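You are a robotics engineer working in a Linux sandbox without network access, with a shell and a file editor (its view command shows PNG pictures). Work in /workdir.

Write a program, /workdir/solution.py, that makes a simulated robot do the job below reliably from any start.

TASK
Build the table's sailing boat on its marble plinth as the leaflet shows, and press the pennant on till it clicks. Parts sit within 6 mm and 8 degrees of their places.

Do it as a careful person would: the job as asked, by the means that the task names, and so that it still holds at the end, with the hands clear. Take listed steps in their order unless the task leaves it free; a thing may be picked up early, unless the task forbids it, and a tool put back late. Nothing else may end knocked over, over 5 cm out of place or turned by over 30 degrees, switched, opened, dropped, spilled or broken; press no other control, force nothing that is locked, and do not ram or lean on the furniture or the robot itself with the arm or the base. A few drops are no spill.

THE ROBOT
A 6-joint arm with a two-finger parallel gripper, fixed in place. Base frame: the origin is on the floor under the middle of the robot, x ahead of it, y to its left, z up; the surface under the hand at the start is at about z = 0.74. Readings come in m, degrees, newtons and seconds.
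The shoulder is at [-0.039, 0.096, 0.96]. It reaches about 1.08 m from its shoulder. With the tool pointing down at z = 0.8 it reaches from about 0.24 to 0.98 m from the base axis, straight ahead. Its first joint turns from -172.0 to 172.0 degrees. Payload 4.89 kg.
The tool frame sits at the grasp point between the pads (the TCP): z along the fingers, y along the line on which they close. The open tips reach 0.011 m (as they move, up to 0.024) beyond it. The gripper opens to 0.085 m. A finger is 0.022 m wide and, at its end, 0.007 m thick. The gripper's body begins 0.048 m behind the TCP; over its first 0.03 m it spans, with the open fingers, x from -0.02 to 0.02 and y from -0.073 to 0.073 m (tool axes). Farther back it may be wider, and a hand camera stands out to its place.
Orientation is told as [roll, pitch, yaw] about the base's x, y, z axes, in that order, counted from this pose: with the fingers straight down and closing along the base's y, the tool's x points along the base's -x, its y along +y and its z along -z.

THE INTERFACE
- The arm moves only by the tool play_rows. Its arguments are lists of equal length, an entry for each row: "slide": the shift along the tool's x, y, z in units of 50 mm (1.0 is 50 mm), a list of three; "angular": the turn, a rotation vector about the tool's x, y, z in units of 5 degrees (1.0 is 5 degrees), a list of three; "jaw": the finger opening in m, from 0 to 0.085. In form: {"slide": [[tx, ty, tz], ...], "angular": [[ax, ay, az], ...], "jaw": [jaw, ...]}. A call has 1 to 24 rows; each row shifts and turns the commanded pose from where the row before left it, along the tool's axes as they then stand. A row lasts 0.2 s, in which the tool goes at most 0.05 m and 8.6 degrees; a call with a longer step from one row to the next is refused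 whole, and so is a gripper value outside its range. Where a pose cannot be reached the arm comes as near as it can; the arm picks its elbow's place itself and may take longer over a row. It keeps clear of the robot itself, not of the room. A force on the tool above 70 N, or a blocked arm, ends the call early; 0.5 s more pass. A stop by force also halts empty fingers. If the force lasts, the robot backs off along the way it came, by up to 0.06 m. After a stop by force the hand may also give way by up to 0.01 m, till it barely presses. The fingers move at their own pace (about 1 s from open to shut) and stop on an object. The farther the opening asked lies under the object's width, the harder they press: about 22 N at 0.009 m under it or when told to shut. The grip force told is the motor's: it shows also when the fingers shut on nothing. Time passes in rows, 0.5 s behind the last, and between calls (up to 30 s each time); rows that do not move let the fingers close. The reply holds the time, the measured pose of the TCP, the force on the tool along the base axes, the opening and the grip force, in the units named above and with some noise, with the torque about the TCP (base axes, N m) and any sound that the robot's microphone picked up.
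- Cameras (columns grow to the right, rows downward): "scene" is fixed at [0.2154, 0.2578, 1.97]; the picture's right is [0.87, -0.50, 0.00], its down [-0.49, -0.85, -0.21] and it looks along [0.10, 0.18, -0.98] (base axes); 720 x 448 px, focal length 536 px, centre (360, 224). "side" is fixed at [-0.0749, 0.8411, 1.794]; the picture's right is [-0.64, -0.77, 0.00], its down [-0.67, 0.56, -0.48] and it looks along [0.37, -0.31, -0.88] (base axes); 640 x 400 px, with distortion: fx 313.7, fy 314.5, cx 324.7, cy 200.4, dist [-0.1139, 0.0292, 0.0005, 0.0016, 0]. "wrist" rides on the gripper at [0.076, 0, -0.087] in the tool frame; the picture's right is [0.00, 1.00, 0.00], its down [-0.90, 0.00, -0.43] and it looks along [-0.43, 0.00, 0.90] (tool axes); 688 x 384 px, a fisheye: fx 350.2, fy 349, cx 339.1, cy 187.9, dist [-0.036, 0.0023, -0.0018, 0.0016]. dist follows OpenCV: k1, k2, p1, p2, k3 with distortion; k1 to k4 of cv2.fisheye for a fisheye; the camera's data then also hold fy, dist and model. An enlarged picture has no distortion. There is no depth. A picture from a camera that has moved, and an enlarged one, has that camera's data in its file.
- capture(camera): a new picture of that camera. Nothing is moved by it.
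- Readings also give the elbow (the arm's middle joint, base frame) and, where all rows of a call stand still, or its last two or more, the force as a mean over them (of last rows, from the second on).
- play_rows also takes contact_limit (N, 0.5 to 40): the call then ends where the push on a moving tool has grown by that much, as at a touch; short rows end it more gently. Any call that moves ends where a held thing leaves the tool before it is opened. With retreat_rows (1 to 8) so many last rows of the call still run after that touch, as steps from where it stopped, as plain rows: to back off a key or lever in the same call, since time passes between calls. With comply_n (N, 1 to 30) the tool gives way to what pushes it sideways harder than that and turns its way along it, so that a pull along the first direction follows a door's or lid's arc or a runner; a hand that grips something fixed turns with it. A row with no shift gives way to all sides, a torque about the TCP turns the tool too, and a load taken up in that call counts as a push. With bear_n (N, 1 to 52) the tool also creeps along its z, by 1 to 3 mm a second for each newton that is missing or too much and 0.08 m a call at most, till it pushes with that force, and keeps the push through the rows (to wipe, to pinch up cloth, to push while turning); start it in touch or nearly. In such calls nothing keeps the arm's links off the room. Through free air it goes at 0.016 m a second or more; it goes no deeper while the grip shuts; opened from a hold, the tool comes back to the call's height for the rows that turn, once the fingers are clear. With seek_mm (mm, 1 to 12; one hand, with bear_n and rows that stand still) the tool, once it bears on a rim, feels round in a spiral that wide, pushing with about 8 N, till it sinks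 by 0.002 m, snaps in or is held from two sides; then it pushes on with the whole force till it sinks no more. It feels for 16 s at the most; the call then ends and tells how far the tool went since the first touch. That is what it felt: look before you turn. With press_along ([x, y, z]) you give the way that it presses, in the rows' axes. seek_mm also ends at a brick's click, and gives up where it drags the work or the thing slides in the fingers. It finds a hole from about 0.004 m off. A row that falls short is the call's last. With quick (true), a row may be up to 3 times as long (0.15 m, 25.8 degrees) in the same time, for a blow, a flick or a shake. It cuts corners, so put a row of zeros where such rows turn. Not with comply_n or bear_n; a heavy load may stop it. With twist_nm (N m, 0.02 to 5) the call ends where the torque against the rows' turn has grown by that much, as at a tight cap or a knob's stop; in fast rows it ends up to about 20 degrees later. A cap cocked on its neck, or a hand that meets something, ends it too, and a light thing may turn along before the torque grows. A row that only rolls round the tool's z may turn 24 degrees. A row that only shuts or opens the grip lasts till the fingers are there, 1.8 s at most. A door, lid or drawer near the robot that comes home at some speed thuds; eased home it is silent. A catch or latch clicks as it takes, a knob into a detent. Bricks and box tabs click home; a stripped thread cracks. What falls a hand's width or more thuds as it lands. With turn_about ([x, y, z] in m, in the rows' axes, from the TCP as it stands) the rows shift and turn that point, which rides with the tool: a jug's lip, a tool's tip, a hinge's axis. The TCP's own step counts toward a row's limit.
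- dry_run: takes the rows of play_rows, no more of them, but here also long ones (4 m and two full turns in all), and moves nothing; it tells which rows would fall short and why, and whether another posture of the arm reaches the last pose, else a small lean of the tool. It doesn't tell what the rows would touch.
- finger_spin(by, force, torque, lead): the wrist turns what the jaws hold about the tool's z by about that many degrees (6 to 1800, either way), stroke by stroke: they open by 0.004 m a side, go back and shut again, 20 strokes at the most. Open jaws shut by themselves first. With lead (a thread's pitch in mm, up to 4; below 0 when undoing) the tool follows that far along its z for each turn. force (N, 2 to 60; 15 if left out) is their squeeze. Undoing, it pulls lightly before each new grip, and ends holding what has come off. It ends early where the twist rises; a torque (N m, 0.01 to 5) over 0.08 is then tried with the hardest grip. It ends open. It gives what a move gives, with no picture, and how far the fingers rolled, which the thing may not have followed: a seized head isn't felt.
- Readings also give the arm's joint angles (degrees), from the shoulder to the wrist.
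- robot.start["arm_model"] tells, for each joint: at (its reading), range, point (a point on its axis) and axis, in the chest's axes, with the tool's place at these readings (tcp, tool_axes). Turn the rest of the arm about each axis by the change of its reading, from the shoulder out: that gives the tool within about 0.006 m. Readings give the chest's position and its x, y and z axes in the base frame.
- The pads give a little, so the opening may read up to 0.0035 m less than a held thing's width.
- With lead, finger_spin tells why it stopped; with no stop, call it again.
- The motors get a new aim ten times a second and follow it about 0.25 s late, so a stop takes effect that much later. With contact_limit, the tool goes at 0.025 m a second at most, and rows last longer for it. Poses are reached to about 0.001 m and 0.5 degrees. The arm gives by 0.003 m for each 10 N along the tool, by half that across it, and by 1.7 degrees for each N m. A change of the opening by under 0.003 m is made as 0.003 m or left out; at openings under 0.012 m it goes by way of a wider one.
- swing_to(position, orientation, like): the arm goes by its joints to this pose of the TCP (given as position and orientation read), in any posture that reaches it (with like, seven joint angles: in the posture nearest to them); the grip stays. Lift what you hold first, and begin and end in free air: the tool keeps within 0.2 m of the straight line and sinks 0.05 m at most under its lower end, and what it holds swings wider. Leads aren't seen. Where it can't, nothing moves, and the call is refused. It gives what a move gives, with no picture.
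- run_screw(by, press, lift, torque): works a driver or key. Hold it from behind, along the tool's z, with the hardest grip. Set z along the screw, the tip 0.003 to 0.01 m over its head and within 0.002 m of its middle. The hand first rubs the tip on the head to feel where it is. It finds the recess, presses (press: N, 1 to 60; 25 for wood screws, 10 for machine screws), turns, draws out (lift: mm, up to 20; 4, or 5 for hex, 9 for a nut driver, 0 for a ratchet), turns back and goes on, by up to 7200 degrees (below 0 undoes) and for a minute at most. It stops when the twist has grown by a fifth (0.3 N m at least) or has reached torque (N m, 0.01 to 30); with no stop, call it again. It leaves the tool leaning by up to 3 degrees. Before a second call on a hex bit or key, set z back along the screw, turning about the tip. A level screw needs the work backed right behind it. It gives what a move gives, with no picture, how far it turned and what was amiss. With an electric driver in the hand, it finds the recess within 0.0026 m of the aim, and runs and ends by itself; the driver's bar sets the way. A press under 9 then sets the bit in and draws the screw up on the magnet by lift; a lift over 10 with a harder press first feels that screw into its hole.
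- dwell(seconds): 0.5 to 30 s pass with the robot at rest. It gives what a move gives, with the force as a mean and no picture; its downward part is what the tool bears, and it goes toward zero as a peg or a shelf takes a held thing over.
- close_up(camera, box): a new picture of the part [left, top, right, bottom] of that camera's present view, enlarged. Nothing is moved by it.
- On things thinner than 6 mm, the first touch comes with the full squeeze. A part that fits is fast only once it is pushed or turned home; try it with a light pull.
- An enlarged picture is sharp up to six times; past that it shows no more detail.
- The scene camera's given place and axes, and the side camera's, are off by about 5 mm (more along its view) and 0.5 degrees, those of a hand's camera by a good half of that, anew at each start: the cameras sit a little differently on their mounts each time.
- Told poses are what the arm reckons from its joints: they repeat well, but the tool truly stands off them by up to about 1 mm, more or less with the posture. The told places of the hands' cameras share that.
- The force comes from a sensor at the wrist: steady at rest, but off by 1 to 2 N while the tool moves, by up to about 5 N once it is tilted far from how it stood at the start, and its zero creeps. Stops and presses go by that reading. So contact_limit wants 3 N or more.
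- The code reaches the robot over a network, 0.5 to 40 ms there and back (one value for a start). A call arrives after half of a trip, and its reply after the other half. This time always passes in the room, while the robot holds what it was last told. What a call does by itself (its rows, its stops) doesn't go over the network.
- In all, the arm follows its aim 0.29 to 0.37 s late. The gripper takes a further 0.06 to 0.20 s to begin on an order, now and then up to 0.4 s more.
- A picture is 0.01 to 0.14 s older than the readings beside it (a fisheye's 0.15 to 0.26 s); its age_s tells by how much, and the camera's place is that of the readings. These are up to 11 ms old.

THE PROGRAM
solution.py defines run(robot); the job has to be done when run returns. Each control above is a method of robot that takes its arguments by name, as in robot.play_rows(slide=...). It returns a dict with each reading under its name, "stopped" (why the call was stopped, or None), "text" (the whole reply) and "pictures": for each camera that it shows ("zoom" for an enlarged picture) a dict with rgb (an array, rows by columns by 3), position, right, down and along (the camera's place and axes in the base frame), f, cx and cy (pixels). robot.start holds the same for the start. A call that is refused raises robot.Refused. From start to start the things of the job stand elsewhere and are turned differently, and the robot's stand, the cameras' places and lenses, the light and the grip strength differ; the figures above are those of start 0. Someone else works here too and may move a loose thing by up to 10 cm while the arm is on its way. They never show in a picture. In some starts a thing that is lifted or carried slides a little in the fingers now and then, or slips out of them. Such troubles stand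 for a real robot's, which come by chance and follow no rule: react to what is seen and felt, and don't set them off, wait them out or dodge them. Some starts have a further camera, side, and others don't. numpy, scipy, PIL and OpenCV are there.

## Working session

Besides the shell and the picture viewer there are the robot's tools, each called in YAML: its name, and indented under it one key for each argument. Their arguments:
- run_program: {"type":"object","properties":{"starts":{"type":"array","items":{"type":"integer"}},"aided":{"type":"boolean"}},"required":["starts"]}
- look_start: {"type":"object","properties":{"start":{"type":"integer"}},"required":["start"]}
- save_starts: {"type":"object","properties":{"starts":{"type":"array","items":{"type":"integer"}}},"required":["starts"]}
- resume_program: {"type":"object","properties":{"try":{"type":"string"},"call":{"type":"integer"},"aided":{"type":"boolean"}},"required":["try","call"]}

Start 0 reads:
time: 0.0
position: [0.2682, 0.409, 1.0085]
orientation: [0.0, 0.0, 0.0]
contact_force: [0.0, 0.0, 0.0]
wrist_torque: [0.0, 0.0, 0.0]
grip_width: 0.0851
grip_force: 0.0
joint angles: [46.1, -4.0, 0.0, 113.9, 109.9, 90.0, 46.0]
elbow: [0.034, -0.0162, 1.3839]
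chest position: [-0.0001, -0.0001, 0.9599]
chest axes: [[1.0, 0.0, 0.0], [0.0, 1.0, 0.0], [0.0, 0.0, 1.0]]
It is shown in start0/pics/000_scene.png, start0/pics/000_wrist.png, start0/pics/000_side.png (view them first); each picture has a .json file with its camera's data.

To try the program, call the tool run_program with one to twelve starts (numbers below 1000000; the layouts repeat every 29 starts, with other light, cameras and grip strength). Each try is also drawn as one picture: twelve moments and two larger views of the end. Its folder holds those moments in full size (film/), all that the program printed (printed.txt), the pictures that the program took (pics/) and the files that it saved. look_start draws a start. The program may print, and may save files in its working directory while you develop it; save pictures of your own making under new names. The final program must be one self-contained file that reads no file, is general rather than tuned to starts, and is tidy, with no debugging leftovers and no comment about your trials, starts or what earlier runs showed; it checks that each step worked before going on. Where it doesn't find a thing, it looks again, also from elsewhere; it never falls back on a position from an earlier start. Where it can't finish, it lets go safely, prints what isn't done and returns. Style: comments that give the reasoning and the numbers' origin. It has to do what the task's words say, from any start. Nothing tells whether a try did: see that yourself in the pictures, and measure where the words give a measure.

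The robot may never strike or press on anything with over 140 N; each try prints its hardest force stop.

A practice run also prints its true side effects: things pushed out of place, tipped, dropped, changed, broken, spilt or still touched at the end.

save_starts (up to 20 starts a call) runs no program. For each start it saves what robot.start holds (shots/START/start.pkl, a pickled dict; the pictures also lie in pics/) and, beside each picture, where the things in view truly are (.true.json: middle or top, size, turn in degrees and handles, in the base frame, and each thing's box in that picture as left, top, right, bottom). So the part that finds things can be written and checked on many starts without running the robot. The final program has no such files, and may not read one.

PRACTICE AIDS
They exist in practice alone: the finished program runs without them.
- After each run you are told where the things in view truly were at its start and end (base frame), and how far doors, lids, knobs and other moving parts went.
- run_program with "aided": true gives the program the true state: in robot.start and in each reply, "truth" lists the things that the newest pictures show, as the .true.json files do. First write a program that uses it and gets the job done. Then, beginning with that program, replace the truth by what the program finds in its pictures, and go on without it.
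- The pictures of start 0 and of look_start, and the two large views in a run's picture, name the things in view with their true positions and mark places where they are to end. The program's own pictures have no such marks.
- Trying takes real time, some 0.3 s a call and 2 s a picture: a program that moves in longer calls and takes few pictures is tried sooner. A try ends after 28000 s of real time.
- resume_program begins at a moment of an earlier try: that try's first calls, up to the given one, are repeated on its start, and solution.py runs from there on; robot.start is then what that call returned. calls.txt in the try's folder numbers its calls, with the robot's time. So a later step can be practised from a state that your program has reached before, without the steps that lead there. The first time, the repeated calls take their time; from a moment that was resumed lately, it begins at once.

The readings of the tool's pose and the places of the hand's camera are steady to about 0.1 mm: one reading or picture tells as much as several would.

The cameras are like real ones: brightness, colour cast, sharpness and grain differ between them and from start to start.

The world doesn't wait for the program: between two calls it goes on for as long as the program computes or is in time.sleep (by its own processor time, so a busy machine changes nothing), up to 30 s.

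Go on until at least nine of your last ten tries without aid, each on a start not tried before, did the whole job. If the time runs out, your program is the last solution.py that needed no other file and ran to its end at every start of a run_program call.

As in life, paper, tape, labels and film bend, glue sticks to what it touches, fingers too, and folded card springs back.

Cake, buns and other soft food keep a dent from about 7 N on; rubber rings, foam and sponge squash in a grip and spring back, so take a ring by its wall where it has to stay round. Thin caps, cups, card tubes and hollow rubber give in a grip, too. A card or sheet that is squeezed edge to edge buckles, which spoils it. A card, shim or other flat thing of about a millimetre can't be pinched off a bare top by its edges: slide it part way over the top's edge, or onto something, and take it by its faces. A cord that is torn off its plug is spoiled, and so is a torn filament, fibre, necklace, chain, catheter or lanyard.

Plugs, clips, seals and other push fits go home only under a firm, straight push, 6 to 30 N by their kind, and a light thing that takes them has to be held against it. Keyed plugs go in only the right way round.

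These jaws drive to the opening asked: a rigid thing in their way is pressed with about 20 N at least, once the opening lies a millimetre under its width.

```bash
cd /workdir; ls -laR . | head -50; for f in start0/pics/*.json; do echo $f; cat $f; echo; done; nproc; free -g; python3 -c "import cv2, scipy, numpy, sys; print(cv2.__version__, scipy.__version__, numpy.__version__, sys.version)"
```

```text
.:
total 16
drwxr-xr-x  4 agent agent 4096 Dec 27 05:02 .
drwxr-xr-x 22 root  root  4096 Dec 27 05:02 ..
drwxr-xr-x  2 agent agent 4096 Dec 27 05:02 pics
drwxr-xr-x  3 agent agent 4096 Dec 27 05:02 start0

./pics:
total 8
drwxr-xr-x 2 agent agent 4096 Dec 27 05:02 .
drwxr-xr-x 4 agent agent 4096 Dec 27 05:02 ..

./start0:
total 12
drwxr-xr-x 3 agent agent 4096 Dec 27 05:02 .
drwxr-xr-x 4 agent agent 4096 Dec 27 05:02 ..
drwxr-xr-x 2 agent agent 4096 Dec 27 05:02 pics

./start0/pics:
total 1216
drwxr-xr-x 2 agent agent   4096 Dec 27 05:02 .
drwxr-xr-x 3 agent agent   4096 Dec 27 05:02 ..
-rw-r--r-- 1 agent agent    196 Jan  1  1970 000_scene.json
-rw-r--r-- 1 agent agent 494384 Jan  1  1970 000_scene.png
-rw-r--r-- 1 agent agent    277 Jan  1  1970 000_side.json
-rw-r--r-- 1 agent agent 377044 Jan  1  1970 000_side.png
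-rw-r--r-- 1 agent agent    269 Jan  1  1970 000_wrist.json
-rw-r--r-- 1 agent agent 344366 Jan  1  1970 000_wrist.png
start0/pics/000_scene.json
{"position": [0.2154, 0.2578, 1.97], "right": [0.8664, -0.4993, 0.0], "down": [-0.4881, -0.8471, -0.2102], "along": [0.1049, 0.1821, -0.9777], "f": 535.7, "cx": 360.0, "cy": 224.0, "age_s": 0.016}
start0/pics/000_side.json
{"position": [-0.0749, 0.8411, 1.794], "right": [-0.6423, -0.7665, 0.0], "down": [-0.6717, 0.5629, -0.4817], "along": [0.3692, -0.3094, -0.8763], "f": 313.7, "cx": 324.7, "cy": 200.4, "fy": 314.5, "dist": [-0.1139, 0.0292, 0.0005, 0.0016, 0], "model": "radial", "age_s": 0.034}
start0/pics/000_wrist.json
{"position": [0.1917, 0.4094, 1.0946], "right": [0.0, 1.0, -0.0005], "down": [0.9029, 0.0002, 0.4298], "along": [0.4298, -0.0005, -0.9029], "f": 350.2, "cx": 339.1, "cy": 187.9, "fy": 349.0, "dist": [-0.036, 0.0023, -0.0018, 0.0016], "model": "fisheye", "age_s": 0.226}
2
               total        used        free      shared  buff/cache   available
Mem:               3           0           3           0           0           3
Swap:              0           0           0
4.12.0 1.16.1 2.3.5 3.13.15 (main, Aug  5 2026, 12:25:43) [GCC 15.3.0]
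```

View /workdir/start0/pics/000_scene.png

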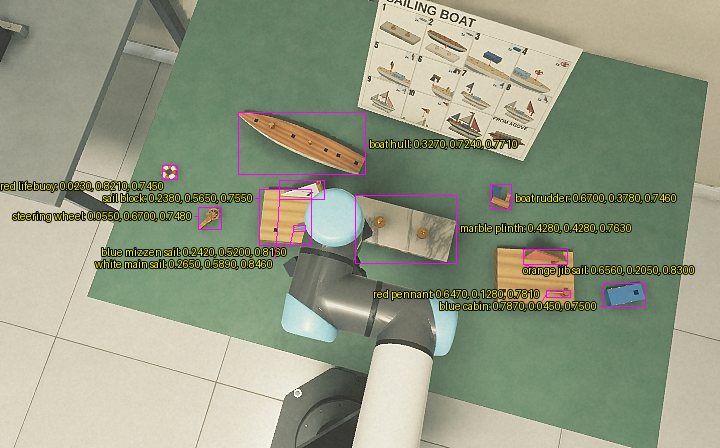

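View /workdir/start0/pics/000_wrist.png

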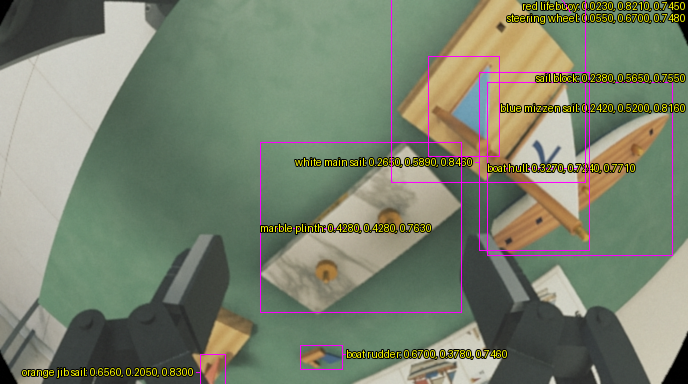

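View /workdir/start0/pics/000_side.png

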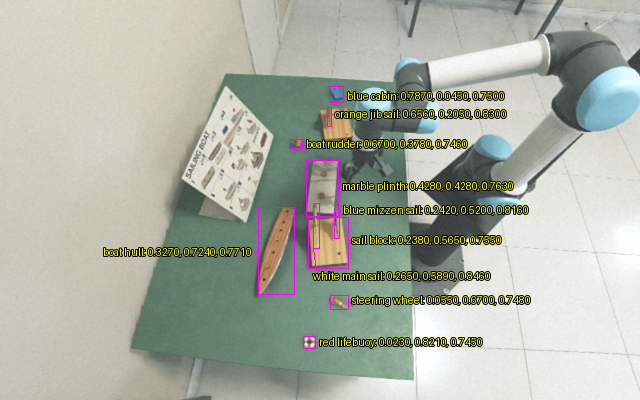

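save_starts:
  starts: [0,1,2,3,4,5,6,7,8,9,10,11,12,13,14,15,16,17,18,19]

```text
shots/0: start.pkl, pics/000_scene.true.json, pics/000_wrist.true.json, pics/000_side.true.json
shots/1: start.pkl, pics/000_scene.true.json, pics/000_wrist.true.json, pics/000_side.true.json
shots/2: start.pkl, pics/000_scene.true.json, pics/000_wrist.true.json, pics/000_side.true.json
shots/3: start.pkl, pics/000_scene.true.json, pics/000_wrist.true.json, pics/000_side.true.json
shots/4: start.pkl, pics/000_scene.true.json, pics/000_wrist.true.json, pics/000_side.true.json
shots/5: start.pkl, pics/000_scene.true.json, pics/000_wrist.true.json, pics/000_side.true.json
shots/6: start.pkl, pics/000_scene.true.json, pics/000_wrist.true.json, pics/000_side.true.json
shots/7: start.pkl, pics/000_scene.true.json, pics/000_wrist.true.json, pics/000_side.true.json
shots/8: start.pkl, pics/000_scene.true.json, pics/000_wrist.true.json, pics/000_side.true.json
shots/9: start.pkl, pics/000_scene.true.json, pics/000_wrist.true.json, pics/000_side.true.json
shots/10: start.pkl, pics/000_scene.true.json, pics/000_wrist.true.json, pics/000_side.true.json
shots/11: start.pkl, pics/000_scene.true.json, pics/000_wrist.true.json, pics/000_side.true.json
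shots/12: start.pkl, pics/000_scene.true.json, pics/000_wrist.true.json, pics/000_side.true.json
shots/13: start.pkl, pics/000_scene.true.json, pics/000_wrist.true.json, pics/000_side.true.json
shots/14: start.pkl, pics/000_scene.true.json, pics/000_wrist.true.json, pics/000_side.true.json
shots/15: start.pkl, pics/000_scene.true.json, pics/000_wrist.true.json, pics/000_side.true.json
shots/16: start.pkl, pics/000_scene.true.json, pics/000_wrist.true.json, pics/000_side.true.json
shots/17: start.pkl, pics/000_scene.true.json, pics/000_wrist.true.json, pics/000_side.true.json
shots/18: start.pkl, pics/000_scene.true.json, pics/000_wrist.true.json, pics/000_side.true.json
shots/19: start.pkl, pics/000_scene.true.json, pics/000_wrist.true.json, pics/000_side.true.json
```

```bash
cd /workdir; cat > solution.py <<'E'
import pickle
import numpy as np
from PIL import Image
def run(robot):
    s=robot.start
    print({k:v for k,v in s.items() if k not in('pictures',)})
    for i,b in enumerate([[350,0,600,165],[370,0,490,75],[470,20,590,95],[355,40,475,115],[450,60,570,135],[355,80,475,155],[430,95,550,170],[235,100,375,187],[150,155,240,235],[480,170,660,320]]):
        r=robot.close_up(camera='scene',box=b)
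        print(r['text'], r['pictures']['zoom']['rgb'].shape, {k:v for k,v in r['pictures']['zoom'].items() if k!='rgb'})
E
```

```text
(no output)
```

run_program:
  starts: [0]
  aided: true

```text
start 0: the program ran to its end; ended at 0 s after 10 calls; force stops 0; side effects: none; picture: runs/002_start0/film.png
truly, at the start (base frame, m): boat hull middle [0.327, 0.724, 0.771], turned 126.0 degrees; blue cabin middle [0.787, 0.045, 0.75], turned -19.0 degrees; red lifebuoy middle [0.023, 0.821, 0.745], turned -62.0 degrees; steering wheel middle [0.055, 0.67, 0.748], turned 14.0 degrees; boat rudder middle [0.67, 0.378, 0.746], turned -53.0 degrees; blue mizzen sail middle [0.242, 0.52, 0.816], turned -34.0 degrees; orange jib sail middle [0.656, 0.205, 0.83], turned -33.0 degrees; white main sail middle [0.265, 0.589, 0.846], turned -34.0 degrees; red pennant middle [0.647, 0.128, 0.781], turned -33.0 degrees; sail block middle [0.238, 0.565, 0.755], turned -34.0 degrees; marble plinth middle [0.428, 0.428, 0.763], turned -45.0 degrees
truly, at the end (base frame, m): boat hull middle [0.327, 0.724, 0.771], turned 126.0 degrees; blue cabin middle [0.787, 0.045, 0.75], turned -19.0 degrees; red lifebuoy middle [0.023, 0.821, 0.745], turned -62.0 degrees; steering wheel middle [0.055, 0.67, 0.748], turned 14.0 degrees; boat rudder middle [0.67, 0.378, 0.746], turned -53.0 degrees; blue mizzen sail middle [0.242, 0.52, 0.816], turned -34.0 degrees; orange jib sail middle [0.656, 0.205, 0.83], turned -33.0 degrees; white main sail middle [0.265, 0.589, 0.846], turned -34.0 degrees; red pennant middle [0.647, 0.128, 0.781], turned -33.0 degrees; sail block middle [0.238, 0.565, 0.755], turned -34.0 degrees; marble plinth middle [0.428, 0.428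, 0.763], turned -45.0 degrees
 array([-0.4881, -0.8471, -0.2102]), 'along': array([ 0.1049,  0.1821, -0.9777]), 'f': 3199.9, 'cx': -58.1, 'cy': 1338.0, 'age_s': 0.023}
5.97 times; it has an f, cx and cy of its own (448, 720, 3) {'position': array([0.2154, 0.2578, 1.97  ]), 'right': array([ 0.8664, -0.4993,  0.    ]), 'down': array([-0.4881, -0.8471, -0.2102]), 'along': array([ 0.1049,  0.1821, -0.9777]), 'f': 3199.9, 'cx': -655.5, 'cy': 1218.6, 'age_s': 0.043}
5.97 times; it has an f, cx and cy of its own (448, 720, 3) {'position': array([0.2154, 0.2578, 1.97  ]), 'right': array([ 0.8664, -0.4993,  0.    ]), 'down': array([-0.4881, -0.8471, -0.2102]), 'along': array([ 0.1049,  0.1821, -0.9777]), 'f': 3199.9, 'cx': 31.5, 'cy': 1099.1, 'age_s': 0.02}
5.97 times; it has an f, cx and cy of its own (448, 720, 3) {'position': array([0.2154, 0.2578, 1.97  ]), 'right': array([ 0.8664, -0.4993,  0.    ]), 'down': array([-0.4881, -0.8471, -0.2102]), 'along': array([ 0.1049,  0.1821, -0.9777]), 'f': 3199.9, 'cx': -536.0, 'cy': 979.6, 'age_s': 0.04}
5.97 times; it has an f, cx and cy of its own (448, 720, 3) {'position': array([0.2154, 0.2578, 1.97  ]), 'right': array([ 0.8664, -0.4993,  0.    ]), 'down': array([-0.4881, -0.8471, -0.2102]), 'along': array([ 0.1049,  0.1821, -0.9777]), 'f': 3199.9, 'cx': 31.5, 'cy': 860.2, 'age_s': 0.026}
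5.97 times; it has an f, cx and cy of its own (448, 720, 3) {'position': array([0.2154, 0.2578, 1.97  ]), 'right': array([ 0.8664, -0.4993,  0.    ]), 'down': array([-0.4881, -0.8471, -0.2102]), 'along': array([ 0.1049,  0.1821, -0.9777]), 'f': 3199.9, 'cx': -416.5, 'cy': 770.6, 'age_s': 0.036}
5.14 times; it has an f, cx and cy of its own (448, 720, 3) {'position': array([0.2154, 0.2578, 1.97  ]), 'right': array([ 0.8664, -0.4993,  0.    ]), 'down': array([-0.4881, -0.8471, -0.2102]), 'along': array([ 0.1049,  0.1821, -0.9777]), 'f': 2755.0, 'cx': 642.9, 'cy': 638.0, 'age_s': 0.023}
5.60 times; it has an f, cx and cy of its own (448, 720, 3) {'position': array([0.2154, 0.2578, 1.97  ]), 'right': array([ 0.8664, -0.4993,  0.    ]), 'down': array([-0.4881, -0.8471, -0.2102]), 'along': array([ 0.1049,  0.1821, -0.9777]), 'f': 2999.9, 'cx': 1284.0, 'cy': 386.4, 'age_s': 0.033}
2.99 times; it has an f, cx and cy of its own (448, 720, 3) {'position': array([0.2154, 0.2578, 1.97  ]), 'right': array([ 0.8664, -0.4993,  0.    ]), 'down': array([-0.4881, -0.8471, -0.2102]), 'along': array([ 0.1049,  0.1821, -0.9777]), 'f': 1599.9, 'cx': -267.2, 'cy': 161.3, 'age_s': 0.02}
```

```bash
cd /workdir; ls -R runs/002_start0; head -c 9000 runs/002_start0/printed.txt; echo; cat shots/0/pics/000_scene.true.json
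```

```text
runs/002_start0:
calls.txt
film
film.png
pics
printed.txt
solution.py

runs/002_start0/film:
00_0s.png
01_0s.png
02_0s.png
03_0s.png
04_0s.png
05_0s.png
06_0s.png
07_0s.png
08_0s.png
09_0s.png
10_0s.png
11_0s.png

runs/002_start0/pics:
000_scene.json
000_scene.png
000_side.json
000_side.png
000_wrist.json
000_wrist.png
001_zoom.json
001_zoom.png
002_zoom.json
002_zoom.png
003_zoom.json
003_zoom.png
004_zoom.json
004_zoom.png
005_zoom.json
005_zoom.png
006_zoom.json
006_zoom.png
007_zoom.json
007_zoom.png
008_zoom.json
008_zoom.png
009_zoom.json
009_zoom.png
010_zoom.json
010_zoom.png
{'stopped': None, 'text': 'time: 0.0\nposition: [0.2682, 0.409, 1.0085]\norientation: [0.0, 0.0, 0.0]\ncontact_force: [0.0, 0.0, 0.0]\nwrist_torque: [0.0, 0.0, 0.0]\ngrip_width: 0.0851\ngrip_force: 0.0\njoint angles: [46.1, -4.0, 0.0, 113.9, 109.9, 90.0, 46.0]\nelbow: [0.034, -0.0162, 1.3839]\nchest position: [-0.0001, -0.0001, 0.9599]\nchest axes: [[1.0, 0.0, 0.0], [0.0, 1.0, 0.0], [0.0, 0.0, 1.0]]', 'time': 0.0, 'position': [0.2682, 0.409, 1.0085], 'orientation': [0.0, 0.0, 0.0], 'contact_force': [0.0, 0.0, 0.0], 'wrist_torque': [0.0, 0.0, 0.0], 'grip_width': 0.0851, 'grip_force': 0.0, 'joint angles': [46.1, -4.0, 0.0, 113.9, 109.9, 90.0, 46.0], 'elbow': [0.034, -0.0162, 1.3839], 'chest position': [-0.0001, -0.0001, 0.9599], 'chest axes': [[1.0, 0.0, 0.0], [0.0, 1.0, 0.0], [0.0, 0.0, 1.0]], 'truth': [{'name': 'boat hull', 'centre': [0.327, 0.724, 0.771], 'size': [0.32, 0.058, 0.062], 'yaw': 126.0, 'tilt': 0, 'foot_top_z': [0.74, 0.802]}, {'name': 'blue cabin', 'centre': [0.787, 0.045, 0.75], 'size': [0.078, 0.036, 0.02], 'yaw': -19.0, 'tilt': 0, 'foot_top_z': [0.74, 0.76]}, {'name': 'red lifebuoy', 'centre': [0.023, 0.821, 0.745], 'size': [0.036, 0.036, 0.011], 'yaw': -62.0, 'tilt':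 0, 'foot_top_z': [0.74, 0.751]}, {'name': 'steering wheel', 'centre': [0.055, 0.67, 0.748], 'size': [0.016, 0.032, 0.062], 'yaw': 14.0, 'tilt': 90, 'foot_top_z': [0.74, 0.756]}, {'name': 'boat rudder', 'centre': [0.67, 0.378, 0.746], 'size': [0.054, 0.012, 0.043], 'yaw': -53.0, 'tilt': 90, 'foot_top_z': [0.74, 0.752]}, {'name': 'blue mizzen sail', 'centre': [0.242, 0.52, 0.816], 'size': [0.07, 0.011, 0.137], 'yaw': -34.0, 'tilt': 1, 'foot_top_z': [0.747, 0.885]}, {'name': 'orange jib sail', 'centre': [0.656, 0.205, 0.83], 'size': [0.102, 0.008, 0.165], 'yaw': -33.0, 'tilt': 2, 'foot_top_z': [0.745, 0.914]}, {'name': 'white main sail', 'centre': [0.265, 0.589, 0.846], 'size': [0.106, 0.011, 0.2], 'yaw': -34.0, 'tilt': 2, 'foot_top_z': [0.744, 0.948]}, {'name': 'red pennant', 'centre': [0.647, 0.128, 0.781], 'size': [0.05, 0.015, 0.022], 'yaw': -33.0, 'tilt': 0, 'foot_top_z': [0.77, 0.792]}, {'name': 'sail block', 'centre': [0.238, 0.565, 0.755], 'size': [0.17, 0.12, 0.03], 'yaw': -34.0, 'tilt': 0, 'foot_top_z': [0.74, 0.77]}, {'name': 'marble plinth', 'centre': [0.428, 0.428, 0.763], 'size': [0.24, 0.1, 0.046], 'yaw': -45.0, 'tilt': 0, 'foot_top_z': [0.74, 0.786]}], 'arm_model': {'at': [46.07, -3.99, 0.0, 113.88, 109.87, 90.01, 46.02], 'range': [[-170.0, 170.0], [-95.0, 112.0], [0.0, 0.0], [2.0, 164.0], [-66.0, 273.0], [-170.0, 170.0], [-175.0, 175.0]], 'point': [[0.06, 0.0, 0.0], [-0.0394, 0.0957, 0.0], [-0.0394, 0.0957, 0.0], [0.0344, -0.0164, 0.424], [0.2902, 0.249, 0.2906], [0.1987, 0.3371, 0.2906], [0.2681, 0.4091, 0.1906]], 'axis': [[0.0, 0.0, 1.0], [-0.7202, 0.6938, 0.0], [0.0, 0.0, 0.0], [-0.7202, 0.6938, 0.0], [0.7202, -0.6938, 0.0], [-0.6938, -0.7202, 0.0004], [-0.0001, -0.0005, -1.0]], 'slides': [False, False, False, False, False, False, False], 'tcp': [0.2681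, 0.409, 0.0485], 'tool_axes': [[-1.0, -0.0009, 0.0001], [-0.0009, 1.0, -0.0005], [-0.0001, -0.0005, -1.0]]}}
2.72 times; it has an f, cx and cy of its own (448, 720, 3) {'position': array([0.2154, 0.2578, 1.97  ]), 'right': array([ 0.8664, -0.4993,  0.    ]), 'down': array([-0.4881, -0.8471, -0.2102]), 'along': array([ 0.1049,  0.1821, -0.9777]), 'f': 1454.5, 'cx': 47.8, 'cy': 608.2, 'age_s': 0.046}
5.97 times; it has an f, cx and cy of its own (448, 720, 3) {'position': array([0.2154, 0.2578, 1.97  ]), 'right': array([ 0.8664, -0.4993,  0.    ]), 'down': array([-0.4881, -0.8471, -0.2102]), 'along': array([ 0.1049,  0.1821, -0.9777]), 'f': 3199.9, 'cx': -58.1, 'cy': 1338.0, 'age_s': 0.023}
5.97 times; it has an f, cx and cy of its own (448, 720, 3) {'position': array([0.2154, 0.2578, 1.97  ]), 'right': array([ 0.8664, -0.4993,  0.    ]), 'down': array([-0.4881, -0.8471, -0.2102]), 'along': array([ 0.1049,  0.1821, -0.9777]), 'f': 3199.9, 'cx': -655.5, 'cy': 1218.6, 'age_s': 0.043}
5.97 times; it has an f, cx and cy of its own (448, 720, 3) {'position': array([0.2154, 0.2578, 1.97  ]), 'right': array([ 0.8664, -0.4993,  0.    ]), 'down': array([-0.4881, -0.8471, -0.2102]), 'along': array([ 0.1049,  0.1821, -0.9777]), 'f': 3199.9, 'cx': 31.5, 'cy': 1099.1, 'age_s': 0.02}
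5.97 times; it has an f, cx and cy of its own (448, 720, 3) {'position': array([0.2154, 0.2578, 1.97  ]), 'right': array([ 0.8664, -0.4993,  0.    ]), 'down': array([-0.4881, -0.8471, -0.2102]), 'along': array([ 0.1049,  0.1821, -0.9777]), 'f': 3199.9, 'cx': -536.0, 'cy': 979.6, 'age_s': 0.04}
5.97 times; it has an f, cx and cy of its own (448, 720, 3) {'position': array([0.2154, 0.2578, 1.97  ]), 'right': array([ 0.8664, -0.4993,  0.    ]), 'down': array([-0.4881, -0.8471, -0.2102]), 'along': array([ 0.1049,  0.1821, -0.9777]), 'f': 3199.9, 'cx': 31.5, 'cy': 860.2, 'age_s': 0.026}
5.97 times; it has an f, cx and cy of its own (448, 720, 3) {'position': array([0.2154, 0.2578, 1.97  ]), 'right': array([ 0.8664, -0.4993,  0.    ]), 'down': array([-0.4881, -0.8471, -0.2102]), 'along': array([ 0.1049,  0.1821, -0.9777]), 'f': 3199.9, 'cx': -416.5, 'cy': 770.6, 'age_s': 0.036}
5.14 times; it has an f, cx and cy of its own (448, 720, 3) {'position': array([0.2154, 0.2578, 1.97  ]), 'right': array([ 0.8664, -0.4993,  0.    ]), 'down': array([-0.4881, -0.8471, -0.2102]), 'along': array([ 0.1049,  0.1821, -0.9777]), 'f': 2755.0, 'cx': 642.9, 'cy': 638.0, 'age_s': 0.023}
5.60 times; it has an f, cx and cy of its own (448, 720, 3) {'position': array([0.2154, 0.2578, 1.97  ]), 'right': array([ 0.8664, -0.4993,  0.    ]), 'down': array([-0.4881, -0.8471, -0.2102]), 'along': array([ 0.1049,  0.1821, -0.9777]), 'f': 2999.9, 'cx': 1284.0, 'cy': 386.4, 'age_s': 0.033}
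2.99 times; it has an f, cx and cy of its own (448, 720, 3) {'position': array([0.2154, 0.2578, 1.97  ]), 'right': array([ 0.8664, -0.4993,  0.    ]), 'down': array([-0.4881, -0.8471, -0.2102]), 'along': array([ 0.1049,  0.1821, -0.9777]), 'f': 1599.9, 'cx': -267.2, 'cy': 161.3, 'age_s': 0.02}

{"time_s": 0.0, "things": [{"name": "boat hull", "centre": [0.327, 0.724, 0.771], "size": [0.32, 0.058, 0.062], "yaw": 126.0, "tilt": 0, "foot_top_z": [0.74, 0.802], "box": [238, 112, 365, 174]}, {"name": "blue cabin", "centre": [0.787, 0.045, 0.75], "size": [0.078, 0.036, 0.02], "yaw": -19.0, "tilt": 0, "foot_top_z": [0.74, 0.76], "box": [603, 283, 645, 306]}, {"name": "red lifebuoy", "centre": [0.023, 0.821, 0.745], "size": [0.036, 0.036, 0.011], "yaw": -62.0, "tilt": 0, "foot_top_z": [0.74, 0.751], "box": [162, 165, 177, 179]}, {"name": "steering wheel", "centre": [0.055, 0.67, 0.748], "size": [0.016, 0.032, 0.062], "yaw": 14.0, "tilt": 90, "foot_top_z": [0.74, 0.756], "box": [198, 207, 221, 229]}, {"name": "boat rudder", "centre": [0.67, 0.378, 0.746], "size": [0.054, 0.012, 0.043], "yaw": -53.0, "tilt": 90, "foot_top_z": [0.74, 0.752], "box": [490, 184, 511, 209]}, {"name": "blue mizzen sail", "centre": [0.242, 0.52, 0.816], "size": [0.07, 0.011, 0.137], "yaw": -34.0, "tilt": 1, "foot_top_z": [0.747, 0.885], "box": [293, 225, 305, 231]}, {"name": "orange jib sail", "centre": [0.656, 0.205, 0.83], "size": [0.102, 0.008, 0.165], "yaw": -33.0, "tilt": 2, "foot_top_z": [0.745, 0.914], "box": [523, 249, 567, 264]}, {"name": "white main sail", "centre": [0.265, 0.589, 0.846], "size": [0.106, 0.011, 0.2], "yaw": -34.0, "tilt": 2, "foot_top_z": [0.744, 0.948], "box": [279, 180, 324, 199]}, {"name": "red pennant", "centre": [0.647, 0.128, 0.781], "size": [0.05, 0.015, 0.022], "yaw": -33.0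, "tilt": 0, "foot_top_z": [0.77, 0.792], "box": [546, 290, 570, 297]}, {"name": "sail block", "centre": [0.238, 0.565, 0.755], "size": [0.17, 0.12, 0.03], "yaw": -34.0, "tilt": 0, "foot_top_z": [0.74, 0.77], "box": [259, 189, 311, 245]}, {"name": "marble plinth", "centre": [0.428, 0.428, 0.763], "size": [0.24, 0.1, 0.046], "yaw": -45.0, "tilt": 0, "foot_top_z": [0.74, 0.786], "box": [355, 195, 456, 263]}]}
```

View /workdir/runs/002_start0/film.png

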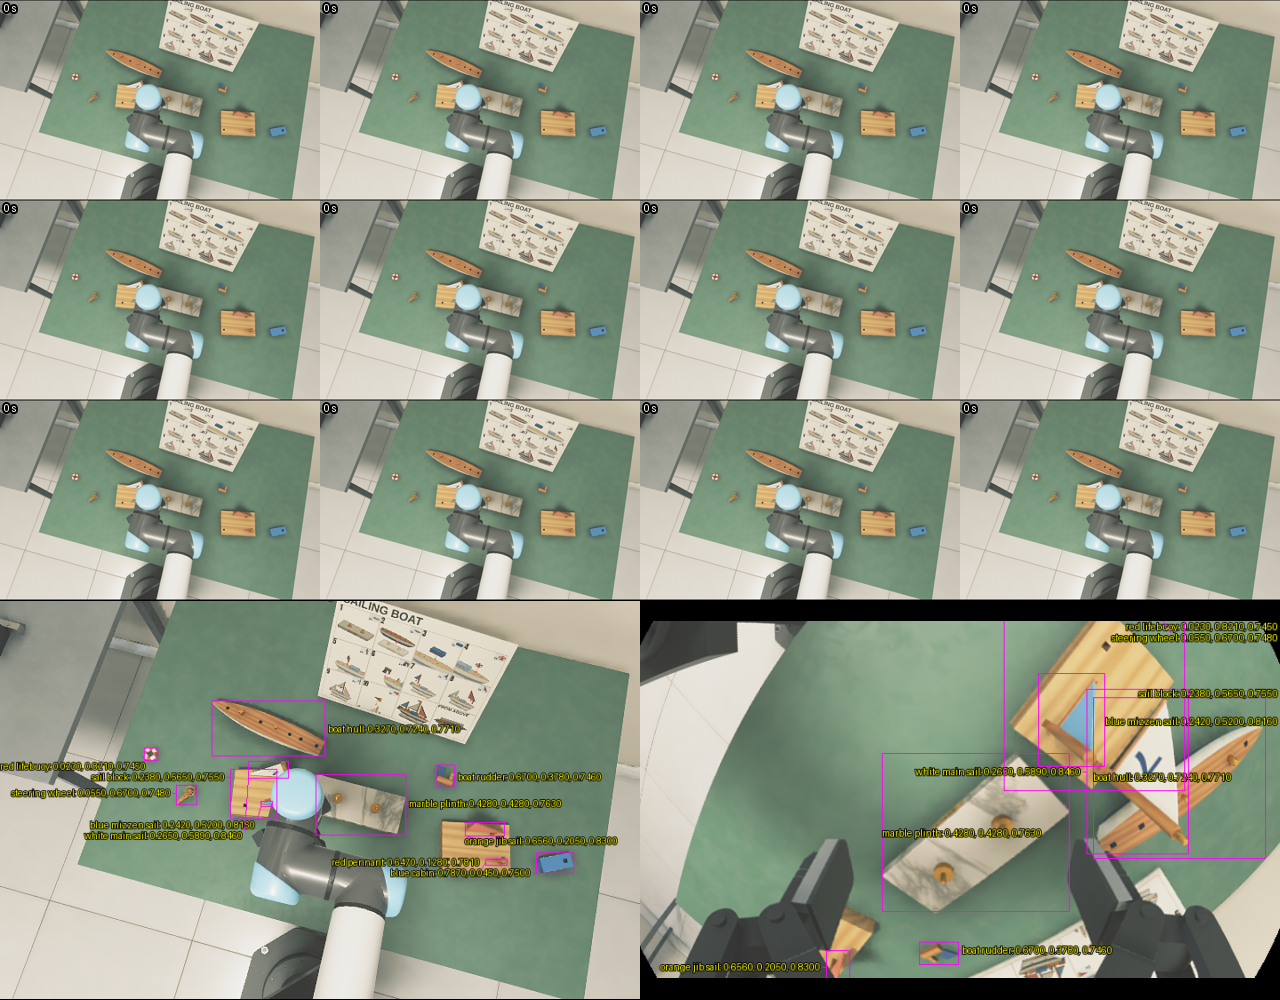

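View /workdir/runs/002_start0/pics/001_zoom.png

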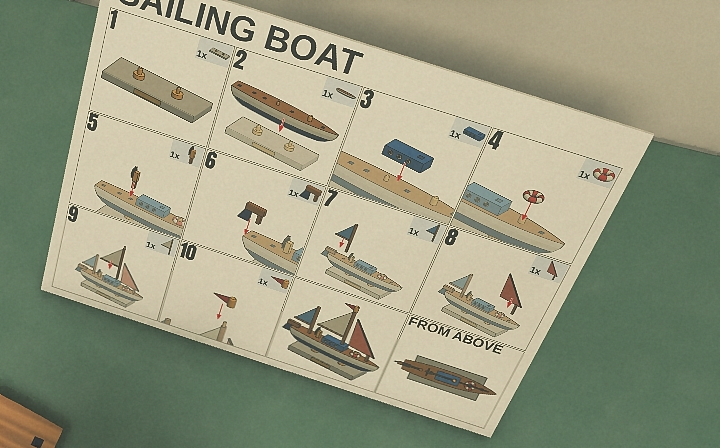

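```bash
cd /workdir; mkdir -p v; cat > mont.py <<'E'
import sys
from PIL import Image
def mont(out, files, cols=2, scale=1.0):
    ims=[Image.open(f).convert('RGB') if isinstance(f,str) else Image.fromarray(f) for f in files]
    ims=[i.resize((int(i.width*scale),int(i.height*scale)),Image.LANCZOS) if scale!=1 else i for i in ims]
    w=max(i.width for i in ims);h=max(i.height for i in ims)
    rows=(len(ims)+cols-1)//cols
    M=Image.new('RGB',(w*cols,h*rows))
    for k,i in enumerate(ims): M.paste(i,((k%cols)*w,(k//cols)*h))
    M.save(out)
if __name__=='__main__':
    mont(sys.argv[1],sys.argv[4:],int(sys.argv[2]),float(sys.argv[3]))
E
python3 mont.py v/a.png 2 1 runs/002_start0/pics/00{2,3,4,5,6,7}_zoom.png; python3 mont.py v/b.png 2 1 runs/002_start0/pics/0{08,09,10}_zoom.png
```

```text
(no output)
```

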